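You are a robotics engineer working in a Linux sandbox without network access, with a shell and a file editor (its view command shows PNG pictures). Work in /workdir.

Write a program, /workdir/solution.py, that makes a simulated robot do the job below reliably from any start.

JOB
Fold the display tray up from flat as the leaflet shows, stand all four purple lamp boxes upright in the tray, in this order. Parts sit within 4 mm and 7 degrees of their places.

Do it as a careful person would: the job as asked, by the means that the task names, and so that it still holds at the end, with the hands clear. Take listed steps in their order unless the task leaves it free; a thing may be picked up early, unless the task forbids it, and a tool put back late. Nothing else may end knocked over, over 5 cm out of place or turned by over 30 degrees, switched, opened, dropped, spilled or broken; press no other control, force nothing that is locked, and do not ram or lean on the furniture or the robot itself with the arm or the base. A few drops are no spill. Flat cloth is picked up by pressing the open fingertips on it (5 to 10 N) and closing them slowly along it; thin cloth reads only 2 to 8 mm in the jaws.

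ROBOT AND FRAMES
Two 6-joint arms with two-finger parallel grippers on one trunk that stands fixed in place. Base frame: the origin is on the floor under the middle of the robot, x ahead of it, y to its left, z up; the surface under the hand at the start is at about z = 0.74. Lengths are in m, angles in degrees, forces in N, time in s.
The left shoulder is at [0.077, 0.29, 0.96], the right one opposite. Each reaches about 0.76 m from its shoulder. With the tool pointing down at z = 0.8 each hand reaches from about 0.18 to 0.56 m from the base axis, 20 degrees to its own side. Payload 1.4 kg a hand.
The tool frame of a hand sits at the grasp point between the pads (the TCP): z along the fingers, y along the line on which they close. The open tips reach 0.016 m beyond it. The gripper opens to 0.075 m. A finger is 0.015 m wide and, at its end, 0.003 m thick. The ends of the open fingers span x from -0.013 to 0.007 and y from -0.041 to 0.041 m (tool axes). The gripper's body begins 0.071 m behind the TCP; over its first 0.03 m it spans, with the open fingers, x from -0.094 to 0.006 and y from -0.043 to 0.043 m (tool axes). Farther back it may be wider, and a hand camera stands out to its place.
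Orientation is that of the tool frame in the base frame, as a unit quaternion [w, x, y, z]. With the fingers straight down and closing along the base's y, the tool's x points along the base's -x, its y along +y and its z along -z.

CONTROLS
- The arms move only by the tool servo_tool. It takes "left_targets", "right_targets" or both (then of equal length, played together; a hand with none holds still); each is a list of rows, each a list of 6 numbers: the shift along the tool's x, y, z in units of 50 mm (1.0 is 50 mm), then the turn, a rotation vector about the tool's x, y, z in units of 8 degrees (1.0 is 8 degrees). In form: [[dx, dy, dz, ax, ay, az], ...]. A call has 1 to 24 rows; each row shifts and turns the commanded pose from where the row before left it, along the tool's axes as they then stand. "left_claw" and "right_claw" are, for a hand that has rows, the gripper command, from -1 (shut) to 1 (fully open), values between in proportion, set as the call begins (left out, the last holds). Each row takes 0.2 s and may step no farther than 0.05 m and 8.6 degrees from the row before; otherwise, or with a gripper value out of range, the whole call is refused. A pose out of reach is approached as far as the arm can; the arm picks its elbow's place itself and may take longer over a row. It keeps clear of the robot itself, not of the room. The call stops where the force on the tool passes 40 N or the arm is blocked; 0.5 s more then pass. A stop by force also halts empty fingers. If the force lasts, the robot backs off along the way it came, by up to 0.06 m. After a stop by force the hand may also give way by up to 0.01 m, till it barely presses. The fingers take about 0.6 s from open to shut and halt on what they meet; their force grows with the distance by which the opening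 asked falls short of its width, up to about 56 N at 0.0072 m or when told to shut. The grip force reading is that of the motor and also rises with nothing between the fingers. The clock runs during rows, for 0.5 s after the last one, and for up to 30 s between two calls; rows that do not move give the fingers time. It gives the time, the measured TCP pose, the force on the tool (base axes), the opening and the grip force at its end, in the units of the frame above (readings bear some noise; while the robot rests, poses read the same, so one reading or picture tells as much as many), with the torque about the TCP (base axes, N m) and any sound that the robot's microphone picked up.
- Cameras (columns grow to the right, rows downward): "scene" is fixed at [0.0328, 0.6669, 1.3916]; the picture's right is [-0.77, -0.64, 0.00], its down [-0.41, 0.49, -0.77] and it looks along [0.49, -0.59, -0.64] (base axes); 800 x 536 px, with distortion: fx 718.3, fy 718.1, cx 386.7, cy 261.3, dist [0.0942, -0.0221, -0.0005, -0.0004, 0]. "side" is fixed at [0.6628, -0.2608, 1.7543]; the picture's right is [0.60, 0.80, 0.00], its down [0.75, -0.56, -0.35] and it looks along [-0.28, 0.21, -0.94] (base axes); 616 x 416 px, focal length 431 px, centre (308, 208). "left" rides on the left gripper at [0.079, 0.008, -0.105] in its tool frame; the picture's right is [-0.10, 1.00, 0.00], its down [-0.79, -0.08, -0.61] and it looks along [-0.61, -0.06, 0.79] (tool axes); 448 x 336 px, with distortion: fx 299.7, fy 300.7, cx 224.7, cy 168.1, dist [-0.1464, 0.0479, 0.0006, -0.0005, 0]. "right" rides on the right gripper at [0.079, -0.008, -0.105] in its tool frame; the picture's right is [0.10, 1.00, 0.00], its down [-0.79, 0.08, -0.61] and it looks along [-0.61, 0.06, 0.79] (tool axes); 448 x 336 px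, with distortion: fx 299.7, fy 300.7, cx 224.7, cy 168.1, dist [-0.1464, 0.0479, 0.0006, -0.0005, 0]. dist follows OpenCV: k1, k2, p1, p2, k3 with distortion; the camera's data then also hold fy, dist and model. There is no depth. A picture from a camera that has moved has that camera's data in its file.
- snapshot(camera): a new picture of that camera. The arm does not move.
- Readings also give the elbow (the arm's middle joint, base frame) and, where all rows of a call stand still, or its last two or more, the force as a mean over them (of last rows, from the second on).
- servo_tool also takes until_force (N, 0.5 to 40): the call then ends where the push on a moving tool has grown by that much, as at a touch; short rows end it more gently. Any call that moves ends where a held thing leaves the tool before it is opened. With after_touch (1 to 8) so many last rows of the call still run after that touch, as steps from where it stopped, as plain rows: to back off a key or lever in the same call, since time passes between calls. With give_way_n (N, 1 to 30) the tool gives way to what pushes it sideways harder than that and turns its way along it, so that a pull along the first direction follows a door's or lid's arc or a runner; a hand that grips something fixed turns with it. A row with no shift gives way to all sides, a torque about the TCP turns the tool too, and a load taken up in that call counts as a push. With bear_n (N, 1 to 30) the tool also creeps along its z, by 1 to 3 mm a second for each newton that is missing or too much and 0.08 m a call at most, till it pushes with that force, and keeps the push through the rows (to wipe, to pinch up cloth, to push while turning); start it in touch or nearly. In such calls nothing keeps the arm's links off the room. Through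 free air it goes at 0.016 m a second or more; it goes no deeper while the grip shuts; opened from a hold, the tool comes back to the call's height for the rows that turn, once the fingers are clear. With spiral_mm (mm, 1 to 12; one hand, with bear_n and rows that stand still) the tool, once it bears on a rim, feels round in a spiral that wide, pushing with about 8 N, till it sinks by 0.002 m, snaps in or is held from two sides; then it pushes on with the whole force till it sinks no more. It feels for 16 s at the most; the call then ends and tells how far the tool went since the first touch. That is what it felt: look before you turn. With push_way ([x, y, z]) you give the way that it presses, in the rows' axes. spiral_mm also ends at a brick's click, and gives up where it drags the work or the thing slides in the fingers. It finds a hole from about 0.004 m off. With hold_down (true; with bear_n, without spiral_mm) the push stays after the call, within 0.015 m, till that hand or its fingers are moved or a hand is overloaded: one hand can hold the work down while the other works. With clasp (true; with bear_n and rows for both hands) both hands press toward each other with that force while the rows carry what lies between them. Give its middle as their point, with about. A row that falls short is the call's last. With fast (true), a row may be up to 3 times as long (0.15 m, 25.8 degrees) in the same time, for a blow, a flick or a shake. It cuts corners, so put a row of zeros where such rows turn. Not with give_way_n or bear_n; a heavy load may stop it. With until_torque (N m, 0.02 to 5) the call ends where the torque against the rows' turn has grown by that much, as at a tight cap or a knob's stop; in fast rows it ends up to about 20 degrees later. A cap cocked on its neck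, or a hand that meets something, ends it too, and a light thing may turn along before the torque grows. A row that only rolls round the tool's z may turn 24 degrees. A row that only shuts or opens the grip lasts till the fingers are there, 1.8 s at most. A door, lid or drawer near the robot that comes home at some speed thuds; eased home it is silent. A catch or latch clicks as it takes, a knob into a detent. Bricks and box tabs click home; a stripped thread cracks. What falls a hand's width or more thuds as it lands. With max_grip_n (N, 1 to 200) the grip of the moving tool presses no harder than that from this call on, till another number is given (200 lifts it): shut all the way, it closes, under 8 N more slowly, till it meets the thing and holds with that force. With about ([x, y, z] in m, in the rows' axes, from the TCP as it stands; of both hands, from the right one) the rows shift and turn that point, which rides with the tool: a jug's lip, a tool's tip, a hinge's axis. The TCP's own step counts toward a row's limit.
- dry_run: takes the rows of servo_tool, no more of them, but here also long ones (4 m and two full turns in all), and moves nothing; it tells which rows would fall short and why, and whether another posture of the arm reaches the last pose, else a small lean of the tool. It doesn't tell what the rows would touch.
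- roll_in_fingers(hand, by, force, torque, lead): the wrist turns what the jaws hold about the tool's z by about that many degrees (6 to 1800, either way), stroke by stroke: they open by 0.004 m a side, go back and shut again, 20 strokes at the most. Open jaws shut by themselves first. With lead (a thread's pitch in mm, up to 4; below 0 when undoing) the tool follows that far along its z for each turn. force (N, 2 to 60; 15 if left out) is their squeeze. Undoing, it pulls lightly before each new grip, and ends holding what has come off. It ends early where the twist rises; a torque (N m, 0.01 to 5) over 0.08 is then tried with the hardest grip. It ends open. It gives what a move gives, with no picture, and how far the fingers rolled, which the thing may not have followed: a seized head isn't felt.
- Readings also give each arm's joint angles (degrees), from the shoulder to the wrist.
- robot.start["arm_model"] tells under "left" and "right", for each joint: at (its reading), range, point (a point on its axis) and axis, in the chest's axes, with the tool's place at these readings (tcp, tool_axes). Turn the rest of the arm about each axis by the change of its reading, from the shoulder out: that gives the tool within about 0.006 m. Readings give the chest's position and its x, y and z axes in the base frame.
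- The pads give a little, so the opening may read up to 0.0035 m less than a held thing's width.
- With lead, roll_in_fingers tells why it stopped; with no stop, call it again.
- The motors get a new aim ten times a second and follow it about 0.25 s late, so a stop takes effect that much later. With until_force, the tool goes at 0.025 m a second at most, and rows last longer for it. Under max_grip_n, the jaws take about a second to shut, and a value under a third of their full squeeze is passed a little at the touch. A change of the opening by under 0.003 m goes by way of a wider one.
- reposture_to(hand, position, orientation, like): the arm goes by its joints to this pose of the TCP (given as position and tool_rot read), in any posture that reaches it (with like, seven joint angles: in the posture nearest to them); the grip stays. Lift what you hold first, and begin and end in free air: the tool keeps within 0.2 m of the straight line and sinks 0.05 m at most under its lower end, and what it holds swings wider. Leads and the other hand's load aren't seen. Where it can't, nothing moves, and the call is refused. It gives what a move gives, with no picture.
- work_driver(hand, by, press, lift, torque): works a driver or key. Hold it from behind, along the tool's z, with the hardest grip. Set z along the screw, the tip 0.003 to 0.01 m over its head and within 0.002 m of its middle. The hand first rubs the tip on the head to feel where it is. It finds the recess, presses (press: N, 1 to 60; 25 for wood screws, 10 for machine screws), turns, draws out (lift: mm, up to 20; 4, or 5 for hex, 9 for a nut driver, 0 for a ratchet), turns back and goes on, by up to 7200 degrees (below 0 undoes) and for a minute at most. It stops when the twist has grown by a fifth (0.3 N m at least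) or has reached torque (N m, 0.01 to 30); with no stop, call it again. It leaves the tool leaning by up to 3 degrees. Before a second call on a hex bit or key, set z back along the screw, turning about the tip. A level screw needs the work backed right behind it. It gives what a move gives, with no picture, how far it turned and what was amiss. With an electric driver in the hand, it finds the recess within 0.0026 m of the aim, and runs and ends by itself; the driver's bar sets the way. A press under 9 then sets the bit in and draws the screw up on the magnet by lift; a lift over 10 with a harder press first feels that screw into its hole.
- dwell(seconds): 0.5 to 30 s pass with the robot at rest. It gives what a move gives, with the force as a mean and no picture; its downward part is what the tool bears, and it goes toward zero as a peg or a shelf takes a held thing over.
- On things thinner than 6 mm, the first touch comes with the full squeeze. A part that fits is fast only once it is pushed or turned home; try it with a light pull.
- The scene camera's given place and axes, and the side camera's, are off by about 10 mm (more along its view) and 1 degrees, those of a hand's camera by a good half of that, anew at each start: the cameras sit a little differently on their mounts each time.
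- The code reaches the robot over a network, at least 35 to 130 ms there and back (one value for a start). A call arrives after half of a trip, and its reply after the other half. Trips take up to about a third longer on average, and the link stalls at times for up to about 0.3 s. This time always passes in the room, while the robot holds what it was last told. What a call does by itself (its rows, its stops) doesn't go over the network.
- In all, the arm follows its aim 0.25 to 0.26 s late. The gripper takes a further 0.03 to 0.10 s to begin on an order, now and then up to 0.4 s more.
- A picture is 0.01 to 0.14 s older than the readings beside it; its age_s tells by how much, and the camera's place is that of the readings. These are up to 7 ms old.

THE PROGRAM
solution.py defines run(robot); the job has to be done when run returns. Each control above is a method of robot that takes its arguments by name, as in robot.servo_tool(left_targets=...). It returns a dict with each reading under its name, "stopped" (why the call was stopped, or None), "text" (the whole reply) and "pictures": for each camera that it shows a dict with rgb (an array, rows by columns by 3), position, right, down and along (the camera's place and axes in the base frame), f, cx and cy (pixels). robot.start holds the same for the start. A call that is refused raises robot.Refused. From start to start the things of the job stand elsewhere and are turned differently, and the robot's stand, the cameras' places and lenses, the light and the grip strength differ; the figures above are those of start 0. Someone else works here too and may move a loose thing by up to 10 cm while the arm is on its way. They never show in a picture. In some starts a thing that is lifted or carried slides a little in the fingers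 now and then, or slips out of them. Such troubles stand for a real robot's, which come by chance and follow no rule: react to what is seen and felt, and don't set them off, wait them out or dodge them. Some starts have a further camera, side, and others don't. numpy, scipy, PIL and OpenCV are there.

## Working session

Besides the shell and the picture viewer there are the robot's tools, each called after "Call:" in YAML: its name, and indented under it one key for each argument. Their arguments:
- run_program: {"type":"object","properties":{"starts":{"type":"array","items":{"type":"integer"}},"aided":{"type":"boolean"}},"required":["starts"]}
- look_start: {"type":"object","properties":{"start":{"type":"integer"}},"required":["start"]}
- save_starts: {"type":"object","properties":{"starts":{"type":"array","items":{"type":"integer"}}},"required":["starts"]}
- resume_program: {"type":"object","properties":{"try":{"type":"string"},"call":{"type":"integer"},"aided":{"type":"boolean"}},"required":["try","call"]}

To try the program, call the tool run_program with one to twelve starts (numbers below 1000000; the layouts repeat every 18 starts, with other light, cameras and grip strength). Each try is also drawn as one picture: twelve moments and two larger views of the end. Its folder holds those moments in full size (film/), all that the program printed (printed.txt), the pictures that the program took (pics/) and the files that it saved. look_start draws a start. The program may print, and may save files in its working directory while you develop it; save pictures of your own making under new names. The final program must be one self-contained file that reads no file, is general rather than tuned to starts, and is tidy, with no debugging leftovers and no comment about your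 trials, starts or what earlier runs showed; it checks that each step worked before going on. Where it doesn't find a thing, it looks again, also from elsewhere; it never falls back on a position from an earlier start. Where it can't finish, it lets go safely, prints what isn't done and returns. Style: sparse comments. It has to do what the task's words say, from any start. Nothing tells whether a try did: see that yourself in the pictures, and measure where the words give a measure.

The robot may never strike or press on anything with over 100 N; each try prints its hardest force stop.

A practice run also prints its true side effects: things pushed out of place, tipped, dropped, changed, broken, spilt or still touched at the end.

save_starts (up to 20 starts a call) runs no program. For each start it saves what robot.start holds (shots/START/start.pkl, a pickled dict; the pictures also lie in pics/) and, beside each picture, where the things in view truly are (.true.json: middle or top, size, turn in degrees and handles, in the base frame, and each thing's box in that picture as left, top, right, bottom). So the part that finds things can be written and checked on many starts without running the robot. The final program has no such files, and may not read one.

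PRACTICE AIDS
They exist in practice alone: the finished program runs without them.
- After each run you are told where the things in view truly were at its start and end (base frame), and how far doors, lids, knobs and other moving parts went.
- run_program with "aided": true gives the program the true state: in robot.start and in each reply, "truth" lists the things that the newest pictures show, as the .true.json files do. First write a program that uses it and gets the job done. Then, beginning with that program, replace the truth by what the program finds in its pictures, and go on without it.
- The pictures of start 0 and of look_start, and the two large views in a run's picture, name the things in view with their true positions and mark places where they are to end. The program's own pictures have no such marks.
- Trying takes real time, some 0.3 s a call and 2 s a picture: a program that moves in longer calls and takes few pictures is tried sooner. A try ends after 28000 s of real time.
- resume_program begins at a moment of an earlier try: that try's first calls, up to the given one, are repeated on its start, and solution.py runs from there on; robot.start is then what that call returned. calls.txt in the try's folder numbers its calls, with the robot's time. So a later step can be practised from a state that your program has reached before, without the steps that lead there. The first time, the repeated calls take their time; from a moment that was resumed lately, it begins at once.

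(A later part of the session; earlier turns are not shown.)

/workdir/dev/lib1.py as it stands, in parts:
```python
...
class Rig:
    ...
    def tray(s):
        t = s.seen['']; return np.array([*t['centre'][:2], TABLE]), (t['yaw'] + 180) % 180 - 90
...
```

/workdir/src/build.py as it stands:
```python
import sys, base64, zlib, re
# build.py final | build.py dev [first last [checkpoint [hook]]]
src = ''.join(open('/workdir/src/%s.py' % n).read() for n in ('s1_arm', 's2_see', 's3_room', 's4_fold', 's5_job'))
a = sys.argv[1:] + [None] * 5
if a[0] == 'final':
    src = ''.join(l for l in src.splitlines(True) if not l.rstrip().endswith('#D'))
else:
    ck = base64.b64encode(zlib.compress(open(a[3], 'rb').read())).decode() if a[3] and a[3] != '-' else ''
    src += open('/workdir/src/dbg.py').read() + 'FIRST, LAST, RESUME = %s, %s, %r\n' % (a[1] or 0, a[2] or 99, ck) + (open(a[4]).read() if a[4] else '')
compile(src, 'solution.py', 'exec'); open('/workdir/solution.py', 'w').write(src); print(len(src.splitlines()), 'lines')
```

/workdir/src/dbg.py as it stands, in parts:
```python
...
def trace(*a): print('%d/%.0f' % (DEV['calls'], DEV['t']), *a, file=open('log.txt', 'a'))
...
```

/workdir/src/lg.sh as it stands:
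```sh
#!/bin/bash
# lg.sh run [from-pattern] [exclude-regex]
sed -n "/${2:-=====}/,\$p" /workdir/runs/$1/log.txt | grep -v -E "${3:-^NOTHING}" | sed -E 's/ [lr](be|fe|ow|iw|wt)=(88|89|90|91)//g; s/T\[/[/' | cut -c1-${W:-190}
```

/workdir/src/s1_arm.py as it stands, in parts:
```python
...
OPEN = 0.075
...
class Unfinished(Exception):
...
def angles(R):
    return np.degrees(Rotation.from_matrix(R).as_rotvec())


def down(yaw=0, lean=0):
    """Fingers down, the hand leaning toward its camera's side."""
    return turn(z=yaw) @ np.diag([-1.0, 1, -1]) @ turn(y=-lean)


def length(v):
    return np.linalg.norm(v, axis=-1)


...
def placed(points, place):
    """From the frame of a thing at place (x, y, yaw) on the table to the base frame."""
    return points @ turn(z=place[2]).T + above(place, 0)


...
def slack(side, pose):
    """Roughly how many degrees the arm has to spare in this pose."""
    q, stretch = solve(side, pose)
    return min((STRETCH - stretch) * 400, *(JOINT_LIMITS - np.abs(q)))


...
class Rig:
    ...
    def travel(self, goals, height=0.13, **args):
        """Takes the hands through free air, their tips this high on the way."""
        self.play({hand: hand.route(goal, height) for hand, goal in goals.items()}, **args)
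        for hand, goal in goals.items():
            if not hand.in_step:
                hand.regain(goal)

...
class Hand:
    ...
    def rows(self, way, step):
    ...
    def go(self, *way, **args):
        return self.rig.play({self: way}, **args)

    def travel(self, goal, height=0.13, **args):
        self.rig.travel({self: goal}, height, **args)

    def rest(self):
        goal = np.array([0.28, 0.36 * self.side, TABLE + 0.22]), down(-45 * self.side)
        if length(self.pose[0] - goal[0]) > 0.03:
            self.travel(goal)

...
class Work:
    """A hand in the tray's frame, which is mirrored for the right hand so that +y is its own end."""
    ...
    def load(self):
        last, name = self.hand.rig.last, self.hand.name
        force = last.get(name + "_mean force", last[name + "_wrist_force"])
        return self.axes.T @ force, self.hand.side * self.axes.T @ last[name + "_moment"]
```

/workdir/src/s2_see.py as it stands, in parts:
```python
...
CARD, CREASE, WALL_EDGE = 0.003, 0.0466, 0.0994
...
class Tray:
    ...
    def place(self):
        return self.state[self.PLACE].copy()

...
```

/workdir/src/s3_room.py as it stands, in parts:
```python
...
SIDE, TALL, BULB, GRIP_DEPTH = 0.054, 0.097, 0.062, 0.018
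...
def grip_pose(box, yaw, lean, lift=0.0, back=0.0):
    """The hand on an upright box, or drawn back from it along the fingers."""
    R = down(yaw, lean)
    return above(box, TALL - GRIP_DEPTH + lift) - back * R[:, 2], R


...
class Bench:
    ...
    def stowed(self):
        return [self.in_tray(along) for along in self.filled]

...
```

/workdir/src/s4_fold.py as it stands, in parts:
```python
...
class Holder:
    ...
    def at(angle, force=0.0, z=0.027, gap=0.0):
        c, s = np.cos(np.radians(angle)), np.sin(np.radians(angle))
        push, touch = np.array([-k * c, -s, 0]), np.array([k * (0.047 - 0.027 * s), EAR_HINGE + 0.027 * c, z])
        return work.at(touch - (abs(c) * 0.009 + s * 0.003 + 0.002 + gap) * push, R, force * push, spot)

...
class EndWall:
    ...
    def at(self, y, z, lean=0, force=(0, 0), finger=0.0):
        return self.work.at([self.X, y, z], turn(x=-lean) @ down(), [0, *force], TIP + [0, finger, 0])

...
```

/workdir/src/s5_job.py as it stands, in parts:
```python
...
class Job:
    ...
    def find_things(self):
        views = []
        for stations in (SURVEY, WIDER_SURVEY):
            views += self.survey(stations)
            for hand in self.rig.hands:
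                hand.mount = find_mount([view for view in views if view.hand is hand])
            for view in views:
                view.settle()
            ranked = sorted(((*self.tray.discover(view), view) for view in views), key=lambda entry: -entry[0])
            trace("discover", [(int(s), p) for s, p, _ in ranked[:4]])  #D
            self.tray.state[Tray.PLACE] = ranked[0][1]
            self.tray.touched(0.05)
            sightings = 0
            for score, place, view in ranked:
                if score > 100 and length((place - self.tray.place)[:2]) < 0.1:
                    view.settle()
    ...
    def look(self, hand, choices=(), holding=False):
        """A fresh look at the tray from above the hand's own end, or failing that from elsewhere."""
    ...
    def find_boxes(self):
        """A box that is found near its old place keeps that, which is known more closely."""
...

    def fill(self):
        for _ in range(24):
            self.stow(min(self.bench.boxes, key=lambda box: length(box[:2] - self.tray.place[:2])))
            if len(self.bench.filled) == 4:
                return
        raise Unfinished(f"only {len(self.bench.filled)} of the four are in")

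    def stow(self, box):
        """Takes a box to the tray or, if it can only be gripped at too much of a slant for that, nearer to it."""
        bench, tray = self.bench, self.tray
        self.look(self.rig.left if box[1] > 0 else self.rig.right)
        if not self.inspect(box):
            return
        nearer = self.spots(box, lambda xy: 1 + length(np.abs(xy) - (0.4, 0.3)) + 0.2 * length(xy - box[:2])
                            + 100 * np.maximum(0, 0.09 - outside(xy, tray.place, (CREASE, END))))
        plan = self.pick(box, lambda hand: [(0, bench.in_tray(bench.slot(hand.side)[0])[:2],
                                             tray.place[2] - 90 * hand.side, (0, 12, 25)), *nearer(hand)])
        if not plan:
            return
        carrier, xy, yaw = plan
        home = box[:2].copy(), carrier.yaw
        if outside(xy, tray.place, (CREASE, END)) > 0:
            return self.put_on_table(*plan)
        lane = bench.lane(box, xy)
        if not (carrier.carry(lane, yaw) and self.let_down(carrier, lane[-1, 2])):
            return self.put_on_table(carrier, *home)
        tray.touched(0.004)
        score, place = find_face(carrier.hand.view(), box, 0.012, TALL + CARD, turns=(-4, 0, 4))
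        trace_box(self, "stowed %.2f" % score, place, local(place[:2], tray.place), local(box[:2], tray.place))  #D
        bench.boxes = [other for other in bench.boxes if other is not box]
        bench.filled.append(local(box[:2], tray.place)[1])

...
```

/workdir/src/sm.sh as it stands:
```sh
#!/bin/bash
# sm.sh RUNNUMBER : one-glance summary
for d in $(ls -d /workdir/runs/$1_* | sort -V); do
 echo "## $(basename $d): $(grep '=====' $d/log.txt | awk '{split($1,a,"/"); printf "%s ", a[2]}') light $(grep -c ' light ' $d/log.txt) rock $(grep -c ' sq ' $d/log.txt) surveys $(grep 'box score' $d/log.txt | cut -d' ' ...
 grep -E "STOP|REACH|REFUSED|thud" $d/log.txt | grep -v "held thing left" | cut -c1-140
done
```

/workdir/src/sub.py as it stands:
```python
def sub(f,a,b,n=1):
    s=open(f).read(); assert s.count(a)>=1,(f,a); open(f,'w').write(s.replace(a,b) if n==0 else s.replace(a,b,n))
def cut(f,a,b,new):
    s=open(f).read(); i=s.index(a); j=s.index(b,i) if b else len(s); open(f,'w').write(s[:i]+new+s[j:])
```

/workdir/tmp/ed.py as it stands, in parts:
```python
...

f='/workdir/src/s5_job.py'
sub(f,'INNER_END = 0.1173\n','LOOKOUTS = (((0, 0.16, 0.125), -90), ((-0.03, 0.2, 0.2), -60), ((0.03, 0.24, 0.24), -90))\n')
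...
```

```bash
cd /workdir/src; cat > mv.py <<'E'
import pickle,glob,sys,numpy as np,re
for d in sorted(glob.glob('/workdir/runs/%s_*'%sys.argv[1]),key=lambda s:int(s.split('start')[1])):
    try: S=pickle.load(open(d+'/shots.pkl','rb'))
    except Exception as e: print(d,'no shots'); continue
    known=[]; out=[]
    for s in S:
        for b in s['boxes']:
            c=np.array(b['centre'])
            if not any(np.linalg.norm(c-k)<0.006 for k in known):
                known.append(c)
                if s['call']>16 and s['by'][0] not in('steady','put_on_table','stow','take') and s['by'][1]!='let_down': out.append((s['call'],s['by'][0],s['by'][1],c.round(3).tolist(),b['tilt']))
    print(d.split('/')[-1],out)
E
python3 mv.py 050; python3 mv.py 051; python3 mv.py 052; grep -h "steady" /workdir/runs/05[0-2]*/log.txt | awk '{print}' | python3 -c "
import sys,re,numpy as np
for l in sys.stdin:
    m=re.findall(r'\[([^\]]*)\]',l)
    try:
        a,b=[np.array(x.split(),float) for x in m[:2]]
        if len(b)!=2 or np.linalg.norm(a-b)>2.5: print(l[:170].strip())
    except Exception as e: print(l[:170].strip())
"
```

```text
050_start2 []
050_start3 []
050_start4 []
050_start5 []
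050_start7 []
050_start8 []
051_start8 []
051_start9 []
051_start10 []
051_start11 []
051_start12 [(402, 'sight', 'pick', [0.243, -0.589, 0.788], 0)]
051_start13 [(462, 'sight', 'pick', [0.601, 0.418, 0.788], 0)]
051_start14 []
051_start15 []
051_start16 []
051_start17 [(24, 'sight', 'pick', [0.413, 0.34, 0.788], 0)]
052_start8 [(377, 'sight', 'pick', [0.681, -0.322, 0.788], 0)]
052_start10 [(410, 'sight', 'pick', [0.194, 0.509, 0.788], 0)]
052_start15 []
052_start16 []
523/926 steady [236.488 129.386] [236.339 116.363] [  0.379   0.023 -86.445] z 0.905 err [-1.8  3.3] yaw 1 z 0.900 tilt 1
371/686 steady [234.462 118.421] [235.451 110.002] [  0.385   0.069 -87.435] z 0.856 err [-8.2  5.9] yaw 1 z 0.848 tilt 1
392/721 steady [233.47  117.299] [234.578 113.067] [  0.383   0.072 -87.536] z 0.857 err [-8.5  5.6] yaw 0 z 0.852 tilt 1
```

```bash
cd /workdir/src; python3 - <<'E'
from sub import *
cut('s5_job.py','    def fill(self):','    def stow(self','''    def fill(self):
        for _ in range(24):
            self.stow(min(self.bench.boxes, key=lambda box: length(box[:2] - self.tray.place[:2])))
            if not self.bench.boxes:
                self.count_stowed()
            if len(self.bench.filled) == 4:
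                return
        raise Unfinished(f"only {len(self.bench.filled)} of the four are in")

    def count_stowed(self):
        """Each box in the tray must show its purple lid at full height; one that doesn't is searched for."""
        bench, shown = self.bench, set()
        lid = np.array(list(product((-0.018, 0, 0.018), (-0.018, 0, 0.018), [TALL + CARD])))
        for hand in self.rig.hands:
            if len(shown) < 4:
                self.look(hand)
                hand.travel(Work(hand, self.tray.place).at((0, 0.1, 0.22), down(-90)), 0.18, wait=2)
                view = hand.view()
                trace("lids", [view.at(view.purple, placed(lid, box)).mean() for box in bench.stowed()])  #D
                shown |= {along for along, box in zip(bench.filled, bench.stowed())
                          if view.at(view.purple, placed(lid, box)).mean() > 0.7}
        bench.filled = list(shown)
        if len(shown) < 4:
            self.find_boxes()

''')
sub('s5_job.py','''        bench.boxes = [other for other in bench.boxes if other is not box]
''','''        if score < 0.4:
            return self.find_boxes()
        bench.boxes = [other for other in bench.boxes if other is not box]
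''')
sub('s5_job.py','''        for hand in self.rig.hands:
            hand.go(width=OPEN, wait=3, max_grip_n=200)
''','''        for hand in self.rig.hands:
            hand.go(hand.pose)
            hand.go(width=OPEN, wait=3, max_grip_n=200)
''')
E
grep -h "stowed" /workdir/runs/05[0-2]*/log.txt | awk '{print $3}' | sort | tr '\n' ' '; python3 build.py dev
```

```text
0.67 0.72 0.72 0.75 0.77 0.77 0.77 0.77 0.79 0.81 0.81 0.82 0.85 0.85 0.87 0.88 0.91 0.93 0.95 0.95 0.96 0.98 0.99 0.99 0.99 0.99 1.00 1.00 1.00 1.00 1.00 1.00 1.00 1.00 1.00 1.00 1.00 1.00 1.00 1.00 1.00 1.00 1.00 1.00 1.00 1.00 1.00 1.00 1.00 1.00 1.00 1.00 1.00 1.00 1.00 1.00 1581 lines
```

Call:
run_program:
  starts: [15,18,19,26,27,38]
  aided: true

```text
start 15: the program ran to its end; ended at 831 s after 478 calls; force stops 0; side effects: none; picture: runs/056_start15/film.png
truly, at the start (base frame, m): display tray middle [0.363, -0.128, 0.741], turned -84.0 degrees; purple lamp box middle [0.495, 0.204, 0.788], turned 86.0 degrees; purple lamp box middle [0.42, 0.282, 0.788], turned 172.0 degrees; purple lamp box middle [0.61, -0.486, 0.788], turned -166.0 degrees; purple lamp box middle [0.282, -0.524, 0.788], turned 2.0 degrees; display tray right inner wall middle [0.384, -0.339, 0.741], turned to -0.0 degrees (shut 90.0, open 0.0); display tray right front ear middle [0.306, -0.277, 0.741], turned to 0.0 degrees (shut 90.0, open 0.0); display tray right wall top middle [0.381, -0.31, 0.741], turned to -0.0 degrees (shut 90.0, open 0.0); display tray left inner wall middle [0.342, 0.082, 0.741], turned to -0.0 degrees (shut 90.0, open 0.0); display tray right outer wall middle [0.378, -0.28, 0.741], turned to 0.0 degrees (shut 90.0, open 0.0); display tray left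 wall top middle [0.345, 0.053, 0.741], turned to -0.0 degrees (shut 90.0, open 0.0); display tray right back ear middle [0.448, -0.263, 0.741], turned to 0.0 degrees (shut 90.0, open 0.0); display tray left outer wall middle [0.348, 0.024, 0.741], turned to 0.0 degrees (shut 90.0, open 0.0); display tray left front ear middle [0.278, 0.007, 0.741], turned to 0.0 degrees (shut 90.0, open 0.0); display tray left back ear middle [0.42, 0.02, 0.741], turned to 0.0 degrees (shut 90.0, open 0.0)
truly, at the end (base frame, m): display tray middle [0.356, -0.004, 0.741], turned -83.0 degrees; purple lamp box middle [0.352, 0.031, 0.791], turned 7.0 degrees; purple lamp box middle [0.344, 0.085, 0.791], turned 97.0 degrees; purple lamp box middle [0.359, -0.032, 0.791], turned -173.0 degrees; purple lamp box middle [0.368, -0.092, 0.791], turned 96.0 degrees; display tray left wall top middle [0.342, 0.118, 0.794], turned to 90.7 degrees (shut 90.0, open 0.0); display tray right wall top middle [0.37, -0.126, 0.795], turned to 90.5 degrees (shut 90.0, open 0.0); display tray right front ear middle [0.345, -0.128, 0.766], turned to 89.4 degrees (shut 90.0, open 0.0); display tray left outer wall middle [0.342, 0.122, 0.768], turned to 89.5 degrees (shut 90.0, open 0.0); display tray right outer wall middle [0.371, -0.129, 0.768], turned to 89.5 degrees (shut 90.0, open 0.0); display tray left front ear middle [0.317, 0.115, 0.766], turned to 89.4 degrees (shut 90.0, open 0.0); display tray left inner wall middle [0.343, 0.114, 0.769], turned to 88.6 degrees (shut 90.0, open 0.0); display tray right inner wall middle [0.37, -0.122, 0.769], turned to 88.7 degrees (shut 90.0, open 0.0); display tray left back ear middle [0.368, 0.121, 0.766], turned to 89.4 degrees (shut 90.0, open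 0.0); display tray right back ear middle [0.396, -0.122, 0.766], turned to 89.4 degrees (shut 90.0, open 0.0); display tray front wall middle [0.311, -0.009, 0.768], turned to 91.4 degrees (shut 90.0, open 0.0)
truly, parts that move: display tray right inner wall turns from 90 (shut) to 0 (open) degrees: -0 at the start, -0 to 111.4 on the way, 88.7 at the end; display tray right front ear turns from 90 (shut) to 0 (open) degrees: 0 at the start, -14 to 139.8 on the way, 89.4 at the end; display tray right wall top turns from 90 (shut) to 0 (open) degrees: -0 at the start, -0 to 96.9 on the way, 90.5 at the end; display tray left inner wall turns from 90 (shut) to 0 (open) degrees: -0 at the start, -0 to 112 on the way, 88.6 at the end; display tray right outer wall turns from 90 (shut) to 0 (open) degrees: 0 at the start, 0 to 90.5 on the way, 89.5 at the end; display tray left wall top turns from 90 (shut) to 0 (open) degrees: -0 at the start, -0.1 to 97.6 on the way, 90.7 at the end; display tray right back ear turns from 90 (shut) to 0 (open) degrees: 0 at the start, 0 to 135.6 on the way, 89.4 at the end; display tray left outer wall turns from 90 (shut) to 0 (open) degrees: 0 at the start, 0 to 90.5 on the way, 89.5 at the end

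start 18: the program ran to its end; ended at 890 s after 484 calls; force stops 0; side effects: none; picture: runs/056_start18/film.png
truly, at the start (base frame, m): display tray middle [0.508, -0.009, 0.741], turned -76.0 degrees; purple lamp box middle [0.39, 0.394, 0.788], turned 158.0 degrees; purple lamp box middle [0.54, 0.366, 0.788], turned -86.0 degrees; purple lamp box middle [0.357, -0.145, 0.788], turned -62.0 degrees; purple lamp box middle [0.511, -0.41, 0.788], turned -73.0 degrees; display tray left front ear middle [0.403, 0.111, 0.741], turned to 0.0 degrees (shut 90.0, open 0.0); display tray left inner wall middle [0.455, 0.196, 0.741], turned to -0.0 degrees (shut 90.0, open 0.0); display tray left wall top middle [0.462, 0.168, 0.741], turned to -0.0 degrees (shut 90.0, open 0.0); display tray left outer wall middle [0.47, 0.139, 0.741], turned to 0.0 degrees (shut 90.0, open 0.0); display tray front wall middle [0.437, -0.027, 0.741], turned to -0.0 degrees (shut 90.0, open 0.0); display tray right front ear middle [0.474, -0.165, 0.741], turned to 0.0 degrees (shut 90.0, open 0.0); display tray left back ear middle [0.542, 0.146, 0.741], turned to 0.0 degrees (shut 90.0, open 0.0); display tray right outer wall middle [0.545, -0.157, 0.741], turned to 0.0 degrees (shut 90.0, open 0.0); display tray right wall top middle [0.553, -0.186, 0.741], turned to -0.0 degrees (shut 90.0, open 0.0); display tray back wall middle [0.578, 0.009, 0.741], turned to -0.0 degrees (shut 90.0, open 0.0); display tray right inner wall middle [0.56, -0.214, 0.741], turned to -0.0 degrees (shut 90.0, open 0.0)
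truly, at the end (base frame, m): display tray middle [0.412, 0.003, 0.741], turned -83.0 degrees; purple lamp box middle [0.407, 0.031, 0.791], turned 97.0 degrees; purple lamp box middle [0.398, 0.089, 0.791], turned -83.0 degrees; purple lamp box middle [0.422, -0.086, 0.791], turned 7.0 degrees; purple lamp box middle [0.417, -0.032, 0.791], turned -83.0 degrees; display tray right wall top middle [0.427, -0.119, 0.795], turned to 90.3 degrees (shut 90.0, open 0.0); display tray right front ear middle [0.401, -0.122, 0.766], turned to 89.8 degrees (shut 90.0, open 0.0); display tray left wall top middle [0.397, 0.124, 0.794], turned to 91.5 degrees (shut 90.0, open 0.0); display tray right outer wall middle [0.428, -0.122, 0.768], turned to 89.5 degrees (shut 90.0, open 0.0); display tray right inner wall middle [0.427, -0.115, 0.769], turned to 88.9 degrees (shut 90.0, open 0.0); display tray left outer wall middle [0.396, 0.128, 0.768], turned to 89.5 degrees (shut 90.0, open 0.0); display tray left inner wall middle [0.397, 0.121, 0.769], turned to 87.7 degrees (shut 90.0, open 0.0); display tray right back ear middle [0.453, -0.116, 0.766], turned to 89.4 degrees (shut 90.0, open 0.0); display tray left back ear middle [0.423, 0.128, 0.766], turned to 89.4 degrees (shut 90.0, open 0.0); display tray front wall middle [0.367, -0.003, 0.768], turned to 91.4 degrees (shut 90.0, open 0.0); display tray back wall middle [0.457, 0.008, 0.768], turned to 91.4 degrees (shut 90.0, open 0.0)
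truly, parts that move: display tray left front ear turns from 90 (shut) to 0 (open) degrees: 0 at the start, -17.7 to 141.7 on the way, 89.4 at the end; display tray left inner wall turns from 90 (shut) to 0 (open) degrees: -0 at the start, -0 to 111.2 on the way, 87.7 at the end; display tray left wall top turns from 90 (shut) to 0 (open) degrees: -0 at the start, -0.3 to 99.3 on the way, 91.5 at the end; display tray left outer wall turns from 90 (shut) to 0 (open) degrees: 0 at the start, 0 to 90.5 on the way, 89.5 at the end; display tray front wall turns from 90 (shut) to 0 (open) degrees: -0 at the start, -0 to 144.4 on the way, 91.4 at the end; display tray right front ear turns from 90 (shut) to 0 (open) degrees: 0 at the start, -17.7 to 157.6 on the way, 89.8 at the end; display tray left back ear turns from 90 (shut) to 0 (open) degrees: 0 at the start, -0.5 to 144.8 on the way, 89.4 at the end; display tray right outer wall turns from 90 (shut) to 0 (open) degrees: 0 at the start, 0 to 90.6 on the way, 89.5 at the end

start 19: the program ran to its end; ended at 864 s after 511 calls; force stops 0; side effects: none; picture: runs/056_start19/film.png
truly, at the start (base frame, m): display tray middle [0.39, -0.09, 0.741], turned -101.0 degrees; purple lamp box middle [0.215, 0.101, 0.788], turned 90.0 degrees; purple lamp box middle [0.215, 0.018, 0.788], turned -77.0 degrees; purple lamp box middle [0.477, -0.409, 0.788], turned -13.0 degrees; purple lamp box middle [0.383, -0.457, 0.788], turned 89.0 degrees; display tray right inner wall middle [0.351, -0.298, 0.741], turned to -0.0 degrees (shut 90.0, open 0.0); display tray right wall top middle [0.357, -0.27, 0.741], turned to -0.0 degrees (shut 90.0, open 0.0); display tray front wall middle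 [0.318, -0.077, 0.741], turned to -0.0 degrees (shut 90.0, open 0.0); display tray right outer wall middle [0.362, -0.24, 0.741], turned to 0.0 degrees (shut 90.0, open 0.0); display tray left front ear middle [0.346, 0.063, 0.741], turned to 0.0 degrees (shut 90.0, open 0.0); display tray right back ear middle [0.434, -0.243, 0.741], turned to 0.0 degrees (shut 90.0, open 0.0); display tray right front ear middle [0.294, -0.217, 0.741], turned to 0.0 degrees (shut 90.0, open 0.0); display tray left outer wall middle [0.418, 0.059, 0.741], turned to 0.0 degrees (shut 90.0, open 0.0); display tray left wall top middle [0.423, 0.089, 0.741], turned to -0.0 degrees (shut 90.0, open 0.0); display tray back wall middle [0.462, -0.104, 0.741], turned to -0.0 degrees (shut 90.0, open 0.0); display tray left inner wall middle [0.429, 0.117, 0.741], turned to -0.0 degrees (shut 90.0, open 0.0)
truly, at the end (base frame, m): display tray middle [0.358, -0.002, 0.741], turned -87.0 degrees; purple lamp box middle [0.354, 0.086, 0.791], turned 3.0 degrees; purple lamp box middle [0.359, 0.021, 0.791], turned -87.0 degrees; purple lamp box middle [0.365, -0.091, 0.791], turned 93.0 degrees; purple lamp box middle [0.361, -0.037, 0.791], turned 94.0 degrees; display tray right wall top middle [0.365, -0.125, 0.795], turned to 89.9 degrees (shut 90.0, open 0.0); display tray right front ear middle [0.339, -0.126, 0.766], turned to 89.4 degrees (shut 90.0, open 0.0); display tray right outer wall middle [0.365, -0.128, 0.768], turned to 89.5 degrees (shut 90.0, open 0.0); display tray left wall top middle [0.351, 0.12, 0.794], turned to 91.2 degrees (shut 90.0, open 0.0); display tray right inner wall middle [0.364, -0.121, 0.769], turned to 89.3 degrees (shut 90.0, open 0.0); display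 tray right back ear middle [0.39, -0.123, 0.766], turned to 89.4 degrees (shut 90.0, open 0.0); display tray left front ear middle [0.325, 0.119, 0.766], turned to 89.4 degrees (shut 90.0, open 0.0); display tray left outer wall middle [0.351, 0.124, 0.768], turned to 89.5 degrees (shut 90.0, open 0.0); display tray left inner wall middle [0.351, 0.117, 0.769], turned to 88.0 degrees (shut 90.0, open 0.0); display tray left back ear middle [0.377, 0.122, 0.766], turned to 89.4 degrees (shut 90.0, open 0.0); display tray front wall middle [0.312, -0.005, 0.768], turned to 91.4 degrees (shut 90.0, open 0.0)
truly, parts that move: display tray right inner wall turns from 90 (shut) to 0 (open) degrees: -0 at the start, -0 to 112.2 on the way, 89.3 at the end; display tray right wall top turns from 90 (shut) to 0 (open) degrees: -0 at the start, -0 to 99 on the way, 89.9 at the end; display tray front wall turns from 90 (shut) to 0 (open) degrees: -0 at the start, -0 to 143.7 on the way, 91.4 at the end; display tray right outer wall turns from 90 (shut) to 0 (open) degrees: 0 at the start, 0 to 90.5 on the way, 89.5 at the end; display tray left front ear turns from 90 (shut) to 0 (open) degrees: 0 at the start, -15.8 to 139 on the way, 89.4 at the end; display tray right back ear turns from 90 (shut) to 0 (open) degrees: 0 at the start, -1.1 to 138.2 on the way, 89.4 at the end; display tray right front ear turns from 90 (shut) to 0 (open) degrees: 0 at the start, -15.8 to 150.8 on the way, 89.4 at the end; display tray left outer wall turns from 90 (shut) to 0 (open) degrees: 0 at the start, 0 to 90.5 on the way, 89.5 at the end

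start 26: the program ran to its end; ended at 862 s after 486 calls; force stops 1, the hardest at 40 N; side effects: none; picture: runs/056_start26/film.png
truly, at the start (base frame, m): display tray middle [0.517, 0.008, 0.741], turned -126.0 degrees; purple lamp box middle [0.613, 0.399, 0.788], turned 17.0 degrees; purple lamp box middle [0.413, 0.233, 0.788], turned 7.0 degrees; purple lamp box middle [0.452, -0.329, 0.788], turned 126.0 degrees; purple lamp box middle [0.577, -0.255, 0.788], turned -71.0 degrees; display tray right front ear middle [0.376, -0.066, 0.741], turned to 0.0 degrees (shut 90.0, open 0.0); display tray right inner wall middle [0.393, -0.163, 0.741], turned to -0.0 degrees (shut 90.0, open 0.0); display tray right wall top middle [0.41, -0.14, 0.741], turned to -0.0 degrees (shut 90.0, open 0.0); display tray right outer wall middle [0.428, -0.116, 0.741], turned to 0.0 degrees (shut 90.0, open 0.0); display tray right back ear middle [0.492, -0.149, 0.741], turned to 0.0 degrees (shut 90.0, open 0.0); display tray front wall middle [0.458, 0.051, 0.741], turned to -0.0 degrees (shut 90.0, open 0.0); display tray left front ear middle [0.542, 0.165, 0.741], turned to 0.0 degrees (shut 90.0, open 0.0); display tray left outer wall middle [0.606, 0.132, 0.741], turned to 0.0 degrees (shut 90.0, open 0.0); display tray back wall middle [0.576, -0.035, 0.741], turned to -0.0 degrees (shut 90.0, open 0.0); display tray left wall top middle [0.623, 0.156, 0.741], turned to -0.0 degrees (shut 90.0, open 0.0); display tray left inner wall middle [0.64, 0.18, 0.741], turned to -0.0 degrees (shut 90.0, open 0.0)
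truly, at the end (base frame, m): display tray middle [0.393, 0.013, 0.741], turned -81.0 degrees; purple lamp box middle [0.375, 0.099, 0.791], turned 9.0 degrees; purple lamp box middle [0.385, 0.041, 0.791], turned 9.0 degrees; purple lamp box middle [0.396, -0.022, 0.791], turned -170.0 degrees; purple lamp box middle [0.409, -0.075, 0.791], turned 9.0 degrees; display tray right wall top middle [0.413, -0.108, 0.795], turned to 90.4 degrees (shut 90.0, open 0.0); display tray left wall top middle [0.373, 0.134, 0.794], turned to 91.4 degrees (shut 90.0, open 0.0); display tray right outer wall middle [0.413, -0.111, 0.768], turned to 89.5 degrees (shut 90.0, open 0.0); display tray left front ear middle [0.347, 0.13, 0.766], turned to 89.4 degrees (shut 90.0, open 0.0); display tray left outer wall middle [0.372, 0.137, 0.768], turned to 89.5 degrees (shut 90.0, open 0.0); display tray right inner wall middle [0.412, -0.104, 0.769], turned to 88.9 degrees (shut 90.0, open 0.0); display tray left inner wall middle [0.373, 0.13, 0.769], turned to 87.8 degrees (shut 90.0, open 0.0); display tray left back ear middle [0.398, 0.138, 0.766], turned to 89.4 degrees (shut 90.0, open 0.0); display tray right back ear middle [0.438, -0.104, 0.766], turned to 89.4 degrees (shut 90.0, open 0.0); display tray front wall middle [0.348, 0.005, 0.768], turned to 91.4 degrees (shut 90.0, open 0.0); display tray back wall middle [0.438, 0.02, 0.768], turned to 91.4 degrees (shut 90.0, open 0.0)
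truly, parts that move: display tray right front ear turns from 90 (shut) to 0 (open) degrees: 0 at the start, -18.4 to 139.4 on the way, 89.4 at the end; display tray right inner wall turns from 90 (shut) to 0 (open) degrees: -0 at the start, -0 to 110.7 on the way, 88.9 at the end; display tray right wall top turns from 90 (shut) to 0 (open) degrees: -0 at the start, -0 to 98.1 on the way, 90.4 at the end; display tray right outer wall turns from 90 (shut) to 0 (open) degrees: 0 at the start, 0 to 90.5 on the way, 89.5 at the end; display tray right back ear turns from 90 (shut) to 0 (open) degrees: 0 at the start, -1.8 to 143.7 on the way, 89.4 at the end; display tray front wall turns from 90 (shut) to 0 (open) degrees: -0 at the start, -0 to 144.6 on the way, 91.4 at the end; display tray left front ear turns from 90 (shut) to 0 (open) degrees: 0 at the start, -18.4 to 152.1 on the way, 89.4 at the end; display tray left outer wall turns from 90 (shut) to 0 (open) degrees: 0 at the start, 0 to 90.5 on the way, 89.5 at the end

start 27: the program ran to its end; ended at 94 s after 99 calls; force stops 0; side effects: none; picture: runs/056_start27/film.png
truly, at the start (base frame, m): display tray middle [0.382, -0.144, 0.741], turned 111.0 degrees; purple lamp box middle [0.216, 0.127, 0.788], turned -43.0 degrees; purple lamp box middle [0.29, 0.246, 0.788], turned 160.0 degrees; purple lamp box middle [0.235, -0.186, 0.788], turned -140.0 degrees; purple lamp box middle [0.638, -0.346, 0.788], turned -47.0 degrees; display tray right inner wall middle [0.306, 0.053, 0.741], turned to -0.0 degrees (shut 90.0, open 0.0); display tray back wall middle [0.313, -0.171, 0.741], turned to -0.0 degrees (shut 90.0, open 0.0); display tray right wall top middle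 [0.316, 0.026, 0.741], turned to -0.0 degrees (shut 90.0, open 0.0); display tray left back ear middle [0.366, -0.303, 0.741], turned to 0.0 degrees (shut 90.0, open 0.0); display tray right outer wall middle [0.327, -0.002, 0.741], turned to 0.0 degrees (shut 90.0, open 0.0); display tray right front ear middle [0.398, 0.014, 0.741], turned to 0.0 degrees (shut 90.0, open 0.0); display tray left outer wall middle [0.436, -0.287, 0.741], turned to 0.0 degrees (shut 90.0, open 0.0); display tray right back ear middle [0.264, -0.037, 0.741], turned to 0.0 degrees (shut 90.0, open 0.0); display tray front wall middle [0.45, -0.118, 0.741], turned to -0.0 degrees (shut 90.0, open 0.0); display tray left wall top middle [0.447, -0.315, 0.741], turned to -0.0 degrees (shut 90.0, open 0.0); display tray left front ear middle [0.499, -0.252, 0.741], turned to 0.0 degrees (shut 90.0, open 0.0)
truly, at the end (base frame, m): display tray middle [0.382, -0.144, 0.741], turned 111.0 degrees; purple lamp box middle [0.216, 0.127, 0.788], turned -43.0 degrees; purple lamp box middle [0.564, 0.344, 0.788], turned -175.0 degrees; purple lamp box middle [0.254, -0.508, 0.788], turned -138.0 degrees; purple lamp box middle [0.638, -0.346, 0.788], turned -47.0 degrees; display tray left back ear middle [0.366, -0.303, 0.741], turned to 0.0 degrees (shut 90.0, open 0.0); display tray left wall top middle [0.447, -0.315, 0.741], turned to -0.0 degrees (shut 90.0, open 0.0); display tray left outer wall middle [0.436, -0.287, 0.741], turned to 0.0 degrees (shut 90.0, open 0.0); display tray left inner wall middle [0.457, -0.342, 0.741], turned to -0.0 degrees (shut 90.0, open 0.0); display tray back wall middle [0.313, -0.171, 0.741], turned to -0.0 degrees (shut 90.0, open 0.0); display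 tray left front ear middle [0.499, -0.252, 0.741], turned to 0.0 degrees (shut 90.0, open 0.0); display tray front wall middle [0.45, -0.118, 0.741], turned to -0.0 degrees (shut 90.0, open 0.0); display tray right inner wall middle [0.306, 0.053, 0.741], turned to -0.0 degrees (shut 90.0, open 0.0); display tray right back ear middle [0.264, -0.037, 0.741], turned to 0.0 degrees (shut 90.0, open 0.0); display tray right wall top middle [0.316, 0.026, 0.741], turned to -0.0 degrees (shut 90.0, open 0.0); display tray right front ear middle [0.398, 0.014, 0.741], turned to 0.0 degrees (shut 90.0, open 0.0)
truly, parts that move: display tray right inner wall turns from 90 (shut) to 0 (open) degrees: -0 at the start, -0 to -0 on the way, -0 at the end; display tray back wall turns from 90 (shut) to 0 (open) degrees: -0 at the start, -0 to -0 on the way, -0 at the end; display tray right wall top turns from 90 (shut) to 0 (open) degrees: -0 at the start, -0 to -0 on the way, -0 at the end; display tray left back ear turns from 90 (shut) to 0 (open) degrees: 0 at the start, 0 to 0 on the way, 0 at the end; display tray right outer wall turns from 90 (shut) to 0 (open) degrees: 0 at the start, 0 to 0 on the way, 0 at the end; display tray right front ear turns from 90 (shut) to 0 (open) degrees: 0 at the start, 0 to 0 on the way, 0 at the end; display tray left outer wall turns from 90 (shut) to 0 (open) degrees: 0 at the start, 0 to 0 on the way, 0 at the end; display tray right back ear turns from 90 (shut) to 0 (open) degrees: 0 at the start, 0 to 0 on the way, 0 at the end
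Stopped while clearing room to work: a box stands out of reach. Not done: clearing room to work, raising the front wall, raising the back wall, turning in the ears, locking the end walls, squaring the walls, standing the boxes in the tray.

start 38: the program ran to its end; ended at 936 s after 536 calls; force stops 2, the hardest at 40 N; side effects: none; picture: runs/056_start38/film.png
truly, at the start (base frame, m): display tray middle [0.488, -0.172, 0.741], turned 128.0 degrees; purple lamp box middle [0.476, 0.083, 0.788], turned -166.0 degrees; purple lamp box middle [0.622, 0.052, 0.788], turned 146.0 degrees; purple lamp box middle [0.521, -0.464, 0.788], turned 158.0 degrees; purple lamp box middle [0.426, -0.365, 0.788], turned 27.0 degrees; display tray back wall middle [0.43, -0.216, 0.741], turned to -0.0 degrees (shut 90.0, open 0.0); display tray right back ear middle [0.344, -0.103, 0.741], turned to 0.0 degrees (shut 90.0, open 0.0); display tray right outer wall middle [0.395, -0.051, 0.741], turned to 0.0 degrees (shut 90.0, open 0.0); display tray left back ear middle [0.518, -0.328, 0.741], turned to 0.0 degrees (shut 90.0, open 0.0); display tray right wall top middle [0.376, -0.027, 0.741], turned to -0.0 degrees (shut 90.0, open 0.0); display tray right inner wall middle [0.359, -0.004, 0.741], turned to -0.0 degrees (shut 90.0, open 0.0); display tray front wall middle [0.546, -0.127, 0.741], turned to -0.0 degrees (shut 90.0, open 0.0); display tray left outer wall middle [0.581, -0.293, 0.741], turned to 0.0 degrees (shut 90.0, open 0.0); display tray right front ear middle [0.457, -0.015, 0.741], turned to 0.0 degrees (shut 90.0, open 0.0); display tray left wall top middle [0.599, -0.316, 0.741], turned to -0.0 degrees (shut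 90.0, open 0.0); display tray left inner wall middle [0.616, -0.339, 0.741], turned to -0.0 degrees (shut 90.0, open 0.0)
truly, at the end (base frame, m): display tray middle [0.371, -0.007, 0.741], turned 91.0 degrees; purple lamp box middle [0.37, 0.028, 0.791], turned 91.0 degrees; purple lamp box middle [0.367, 0.083, 0.791], turned -179.0 degrees; purple lamp box middle [0.372, -0.038, 0.791], turned -178.0 degrees; purple lamp box middle [0.371, -0.096, 0.791], turned 93.0 degrees; display tray left wall top middle [0.374, -0.13, 0.794], turned to 90.7 degrees (shut 90.0, open 0.0); display tray left back ear middle [0.349, -0.13, 0.766], turned to 89.4 degrees (shut 90.0, open 0.0); display tray left outer wall middle [0.375, -0.133, 0.768], turned to 89.5 degrees (shut 90.0, open 0.0); display tray right wall top middle [0.368, 0.116, 0.795], turned to 90.3 degrees (shut 90.0, open 0.0); display tray left inner wall middle [0.374, -0.126, 0.769], turned to 88.5 degrees (shut 90.0, open 0.0); display tray left front ear middle [0.4, -0.129, 0.766], turned to 89.4 degrees (shut 90.0, open 0.0); display tray right back ear middle [0.342, 0.115, 0.766], turned to 89.4 degrees (shut 90.0, open 0.0); display tray right outer wall middle [0.368, 0.119, 0.768], turned to 89.5 degrees (shut 90.0, open 0.0); display tray right inner wall middle [0.368, 0.112, 0.769], turned to 88.9 degrees (shut 90.0, open 0.0); display tray right front ear middle [0.394, 0.116, 0.766], turned to 89.4 degrees (shut 90.0, open 0.0); display tray back wall middle [0.326, -0.008, 0.768], turned to 91.4 degrees (shut 90.0, open 0.0)
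truly, parts that move: display tray back wall turns from 90 (shut) to 0 (open) degrees: -0 at the start, -0 to 143.9 on the way, 91.4 at the end; display tray right back ear turns from 90 (shut) to 0 (open) degrees: 0 at the start, -16.5 to 142.4 on the way, 89.4 at the end; display tray right outer wall turns from 90 (shut) to 0 (open) degrees: 0 at the start, 0 to 90.5 on the way, 89.5 at the end; display tray left back ear turns from 90 (shut) to 0 (open) degrees: 0 at the start, -16.5 to 146.9 on the way, 89.4 at the end; display tray right wall top turns from 90 (shut) to 0 (open) degrees: -0 at the start, -0 to 98.9 on the way, 90.3 at the end; display tray right inner wall turns from 90 (shut) to 0 (open) degrees: -0 at the start, -0.1 to 111.3 on the way, 88.9 at the end; display tray front wall turns from 90 (shut) to 0 (open) degrees: -0 at the start, -0 to 133.6 on the way, 91.4 at the end; display tray left outer wall turns from 90 (shut) to 0 (open) degrees: 0 at the start, 0 to 90.5 on the way, 89.5 at the end
```

```bash
cd /workdir/src; ./sm.sh 056; python3 mv.py 056; grep -h lids /workdir/runs/056*/log.txt; W=200 ./lg.sh 056_start27 | tail -45
```

```text
## 056_start15: 0 19 76 203 311 486 595 640 825  light 2 rock 4 surveys 1 takes 7 | 
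## 056_start18: 0 17 106 240 327 508 624 672 883  light 2 rock 3 surveys 1 takes 8 | 
## 056_start19: 0 18 152 264 372 548 652 697 857  light 2 rock 3 surveys 2 takes 8 | 
## 056_start26: 0 18 100 250 337 516 632 678 855  light 3 rock 3 surveys 1 takes 8 | 
169/299   STOP stopped in row 3 (left hand): the force on the tool passed its limit at 40 N (the readings are from after the stop); the comm
## 056_start27: 0 18 86  light 0 rock 0 surveys 1 takes 2 | Stopped while clearing room to work: a box stands out of reach. Not done: clearing room to work, raising the front wall, raising the back wall, turnin
## 056_start38: 0 18 102 209 376 554 672 717 929  light 5 rock 3 surveys 1 takes 9 | 
92/151   STOP stopped in row 3 (left hand): the force on the tool passed its limit at 40 N (the readings are from after the stop); the comma
176/302   STOP stopped in row 2 (left hand): the force on the tool passed its limit at 40 N (the readings are from after the stop); the comm
056_start15 []
056_start18 []
056_start19 [(50, 'sight', 'pick', [0.286, 0.13, 0.788], 0)]
056_start26 []
056_start27 []
056_start38 []
473/825 lids [np.float32(1.0), np.float32(1.0), np.float32(1.0), np.float32(1.0)]
479/883 lids [np.float32(0.9756944), np.float32(1.0), np.float32(1.0), np.float32(1.0)]
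506/857 lids [np.float32(1.0), np.float32(1.0), np.float32(1.0), np.float32(1.0)]
481/855 lids [np.float32(1.0), np.float32(1.0), np.float32(1.0), np.float32(1.0)]
531/929 lids [np.float32(1.0), np.float32(1.0), np.float32(1.0), np.float32(1.0)]
45/64 took None [ 0.229 -0.183 40.5  ] 0.0519 err [-4.7  4. ] yaw 0 z 0.789 tilt 0
48/72 reach -0.004 [  0.254  -0.505 -47.175] [-2.   0.7 -7. ] err [1.1 3.1] yaw 1 z 0.789 tilt 1
51/75 parked 1.00 [  0.253  -0.504 -47.175] err [-1.3  3.8] yaw 1 z 0.788 tilt 0
54/82 face 1.00 [ 0.203  0.123 48.   ] err [-13.   -3.7] yaw 1 z 0.788 tilt 0
55/82 dry left hand would fall short: row 2 (row 2: the arm would meet the robot's body; short by 0.057 m and 0.0 degrees; no clear posture reaches the last pose from here)
56/82 dry left hand would fall short: row 2 (row 2: the arm would meet the robot's body; short by 0.06 m and 0.0 degrees; no clear posture reaches the last pose from here)
57/82 dry left hand would fall short: row 1, 2 (row 1: the arm would meet the robot's body; short by 0.015 m and 6.0 degrees; no clear posture reaches the last pose from here)
58/82 dry left hand would fall short: row 2 (row 2: the arm would meet the robot's body; short by 0.059 m and 0.0 degrees; no clear posture reaches the last pose from here)
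59/82 dry left hand would fall short: row 1, 2 (row 1: the arm would meet the robot's body; short by 0.031 m and 15.0 degrees; no clear posture reaches the last pose from here)
60/82 dry left hand would fall short: row 2 (row 2: the arm would meet the robot's body; short by 0.053 m and 0.0 degrees; no clear posture reaches the last pose from here)
61/82 dry left hand would fall short: row 2 (row 2: the arm would meet the robot's body; short by 0.043 m and 0.0 degrees; no clear posture reaches the last pose from here)
63/86 dry right hand would fall short: row 1, 2 (row 1: the arm would meet the robot's body; short by 0.102 m and 12.0 degrees; no clear posture reaches the last pose from here)
64/86 dry right hand would fall short: row 1, 2 (row 1: the arm would meet the robot's body; short by 0.011 m and 0.0 degrees; no clear posture reaches the last pose from here)
65/86 dry right hand would fall short: row 2 (row 2: the arm would meet the robot's body; short by 0.035 m and 0.0 degrees; no clear posture reaches the last pose from here)
66/86 dry right hand would fall short: row 1, 2 (row 1: the arm would meet the robot's body; short by 0.077 m and 8.0 degrees; no clear posture reaches the last pose from here)
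67/86 dry left hand would fall short: row 1, 2 (row 1: the arm would meet the robot's body; short by 0.014 m and 4.0 degrees; no clear posture reaches the last pose from here)
68/86 dry right hand would fall short: row 1, 2 (row 1: the arm would meet the robot's body; short by 0.033 m and 2.0 degrees; no clear posture reaches the last pose from here)
69/86 dry right hand would fall short: row 2 (row 2: the arm would meet the robot's body; short by 0.06 m and 0.0 degrees; no clear posture reaches the last pose from here)
70/86 dry right hand would fall short: row 2 (row 2: the arm would meet the robot's body; short by 0.037 m and 0.0 degrees; no clear posture reaches the last pose from here)
71/86 dry right hand would fall short: row 1, 2 (row 1: the arm would meet the robot's body; short by 0.053 m and 4.0 degrees; no clear posture reaches the last pose from here)
72/86 dry right hand would fall short: row 2 (row 2: the arm would meet the robot's body; short by 0.055 m and 0.0 degrees; no clear posture reaches the last pose from here)
73/86 dry left hand would fall short: row 1, 2 (row 1: the arm would meet the robot's body; short by 0.123 m and 20.0 degrees; no clear posture reaches the last pose from here)
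74/86 dry right hand would fall short: row 2 (row 2: the arm would meet the robot's body; short by 0.045 m and 0.0 degrees; no clear posture reaches the last pose from here)
75/86 dry right hand would fall short: row 1, 2 (row 1: the arm would meet the robot's body; short by 0.013 m and 2.0 degrees; no clear posture reaches the last pose from here)
76/86 dry left hand would fall short: row 2 (row 2: the arm would meet the robot's body; short by 0.048 m and 0.0 degrees; no clear posture reaches the last pose from here; it does with the tool turne
77/86 dry left hand would fall short: row 2 (row 2: the arm would meet the robot's body; short by 0.06 m and 0.0 degrees; no clear posture reaches the last pose from here; it does with the tool turned
78/86 dry left hand would fall short: row 1, 2 (row 1: the arm would meet the robot's body; short by 0.084 m and 8.0 degrees; no clear posture reaches the last pose from here; it does with the tool tu
79/86 dry left hand would fall short: row 2 (row 2: the arm would meet the robot's body; short by 0.036 m and 0.0 degrees; no clear posture reaches the last pose from here; it does with the tool turne
80/86 dry left hand would fall short: row 1, 2 (row 1: the arm would meet the robot's body; short by 0.098 m and 13.0 degrees; no clear posture reaches the last pose from here)
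81/86 dry left hand would fall short: row 2 (row 2: the arm would meet the robot's body; short by 0.024 m and 0.0 degrees; no clear posture reaches the last pose from here; it does with the tool turne
82/86 dry left hand would fall short: row 2 (row 2: the arm would meet the robot's body; short by 0.015 m and 0.0 degrees; no clear posture reaches the last pose from here; it does with the tool turne
83/86 dry right hand would fall short: row 1, 2 (row 1: the arm would meet the robot's body; short by 0.088 m and 11.0 degrees; no clear posture reaches the last pose from here)
84/86 dry right hand would fall short: row 1, 2 (row 1: the arm would meet the robot's body; short by 0.005 m and 0.0 degrees; no clear posture reaches the last pose from here; it does with the tool t
85/86 dry right hand would fall short: row 2 (row 2: the arm would meet the robot's body; short by 0.006 m and 0.0 degrees; no clear posture reaches the last pose from here; it does with the tool turn
86/86 dry right hand would fall short: row 1, 2 (row 1: the arm would meet the robot's body; short by 0.07 m and 7.0 degrees; no clear posture reaches the last pose from here)
87/86 dry left hand would fall short: row 1, 2 (row 1: the arm would meet the robot's body; short by 0.016 m and 5.0 degrees; no clear posture reaches the last pose from here)
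88/86 dry right hand would fall short: row 1, 2 (row 1: the arm would meet the robot's body; short by 0.031 m and 2.0 degrees; no clear posture reaches the last pose from here; it does with the tool t
89/86 dry right hand would fall short: row 2 (row 2: the arm would meet the robot's body; short by 0.037 m and 0.0 degrees; no clear posture reaches the last pose from here; it does with the tool turn
90/86 dry right hand would fall short: row 2 (row 2: the arm would meet the robot's body; short by 0.007 m and 0.0 degrees; no clear posture reaches the last pose from here; it does with the tool turn
91/86 dry right hand would fall short: row 1, 2 (row 1: the arm would meet the robot's body; short by 0.05 m and 4.0 degrees; no clear posture reaches the last pose from here)
92/86 dry right hand would fall short: row 2 (row 2: the arm would meet the robot's body; short by 0.025 m and 0.0 degrees; no clear posture reaches the last pose from here; it does with the tool turn
93/86 dry left hand would fall short: row 1, 2 (row 1: the arm would meet the robot's body; short by 0.11 m and 19.0 degrees; no clear posture reaches the last pose from here)
94/86 dry right hand would fall short: row 2 (row 2: the arm would meet the robot's body; short by 0.016 m and 0.0 degrees; no clear posture reaches the last pose from here; it does with the tool turn
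95/86 dry right hand would fall short: row 2 (row 2: the arm would meet the robot's body; short by 0.052 m and 2.0 degrees; no clear posture reaches the last pose from here; it does with the tool turn
95/86 ===== end |  [0.382, -0.144, 21, 0] [ 0.4  0.2  0.3  2.9  0.  -0.9 -0.4 -0.8 -0.1] [ 0.7 -0.3  0.   0.5  0.7 -2.1 -0.1  0.1  0.1]
```

View /workdir/runs/056_start27/film.png

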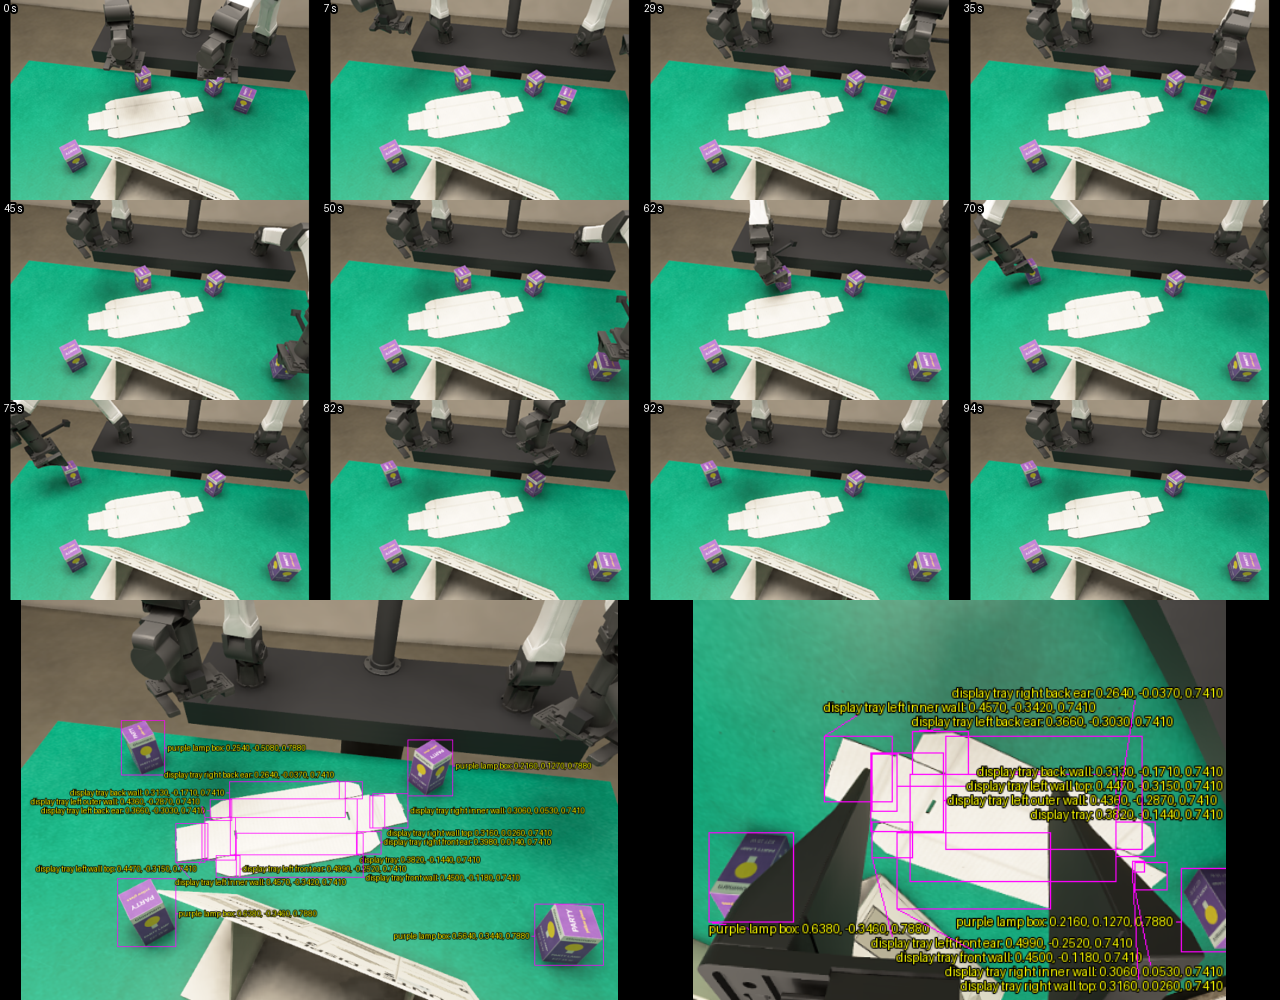

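```bash
cd /workdir/src; cat > h4.py <<'E'
def HOOK(job, steps):
    import re
    out = []
    xs = [0.27, 0.25, 0.235, 0.22, 0.21, 0.2, 0.19, 0.18, 0.17, 0.16]
    for h in job.rig.hands: h.errors = np.zeros(9); h.rest()
    hand = job.rig.left
    for y in (0.22, 0.12, 0.03, -0.08):
        for yaw in range(-180, 91, 15):
            for lean in (-45, -35, -25, -12, 0, 12, 25, 35, 45, 55):
                ok = [x for x in xs if slack(1, grip_pose((x, y), yaw, lean)) > 0]
                if not ok or ok[0] != xs[0]: continue
                rows, (p, R) = [], hand.aim
                for q, Q in [grip_pose((xs[0], y), yaw, lean, back=0.06)] + [grip_pose((x, y), yaw, lean) for x in ok]:
                    rows.append(np.r_[R.T @ (q - p) / 0.05, angles(R.T @ Q) / 8].tolist()); p, R = q, Q
                text = job.rig.robot.dry_run(left_targets=rows)["text"]
                out.append((y, yaw, lean, ok, text[:330]))
    pickle.dump(out, open('dry.pkl', 'wb'))
    return []
E
python3 build.py dev 1 1 ../runs/056_start27/ck_clearing_room_to.pkl h4.py
```

```text
1599 lines
```

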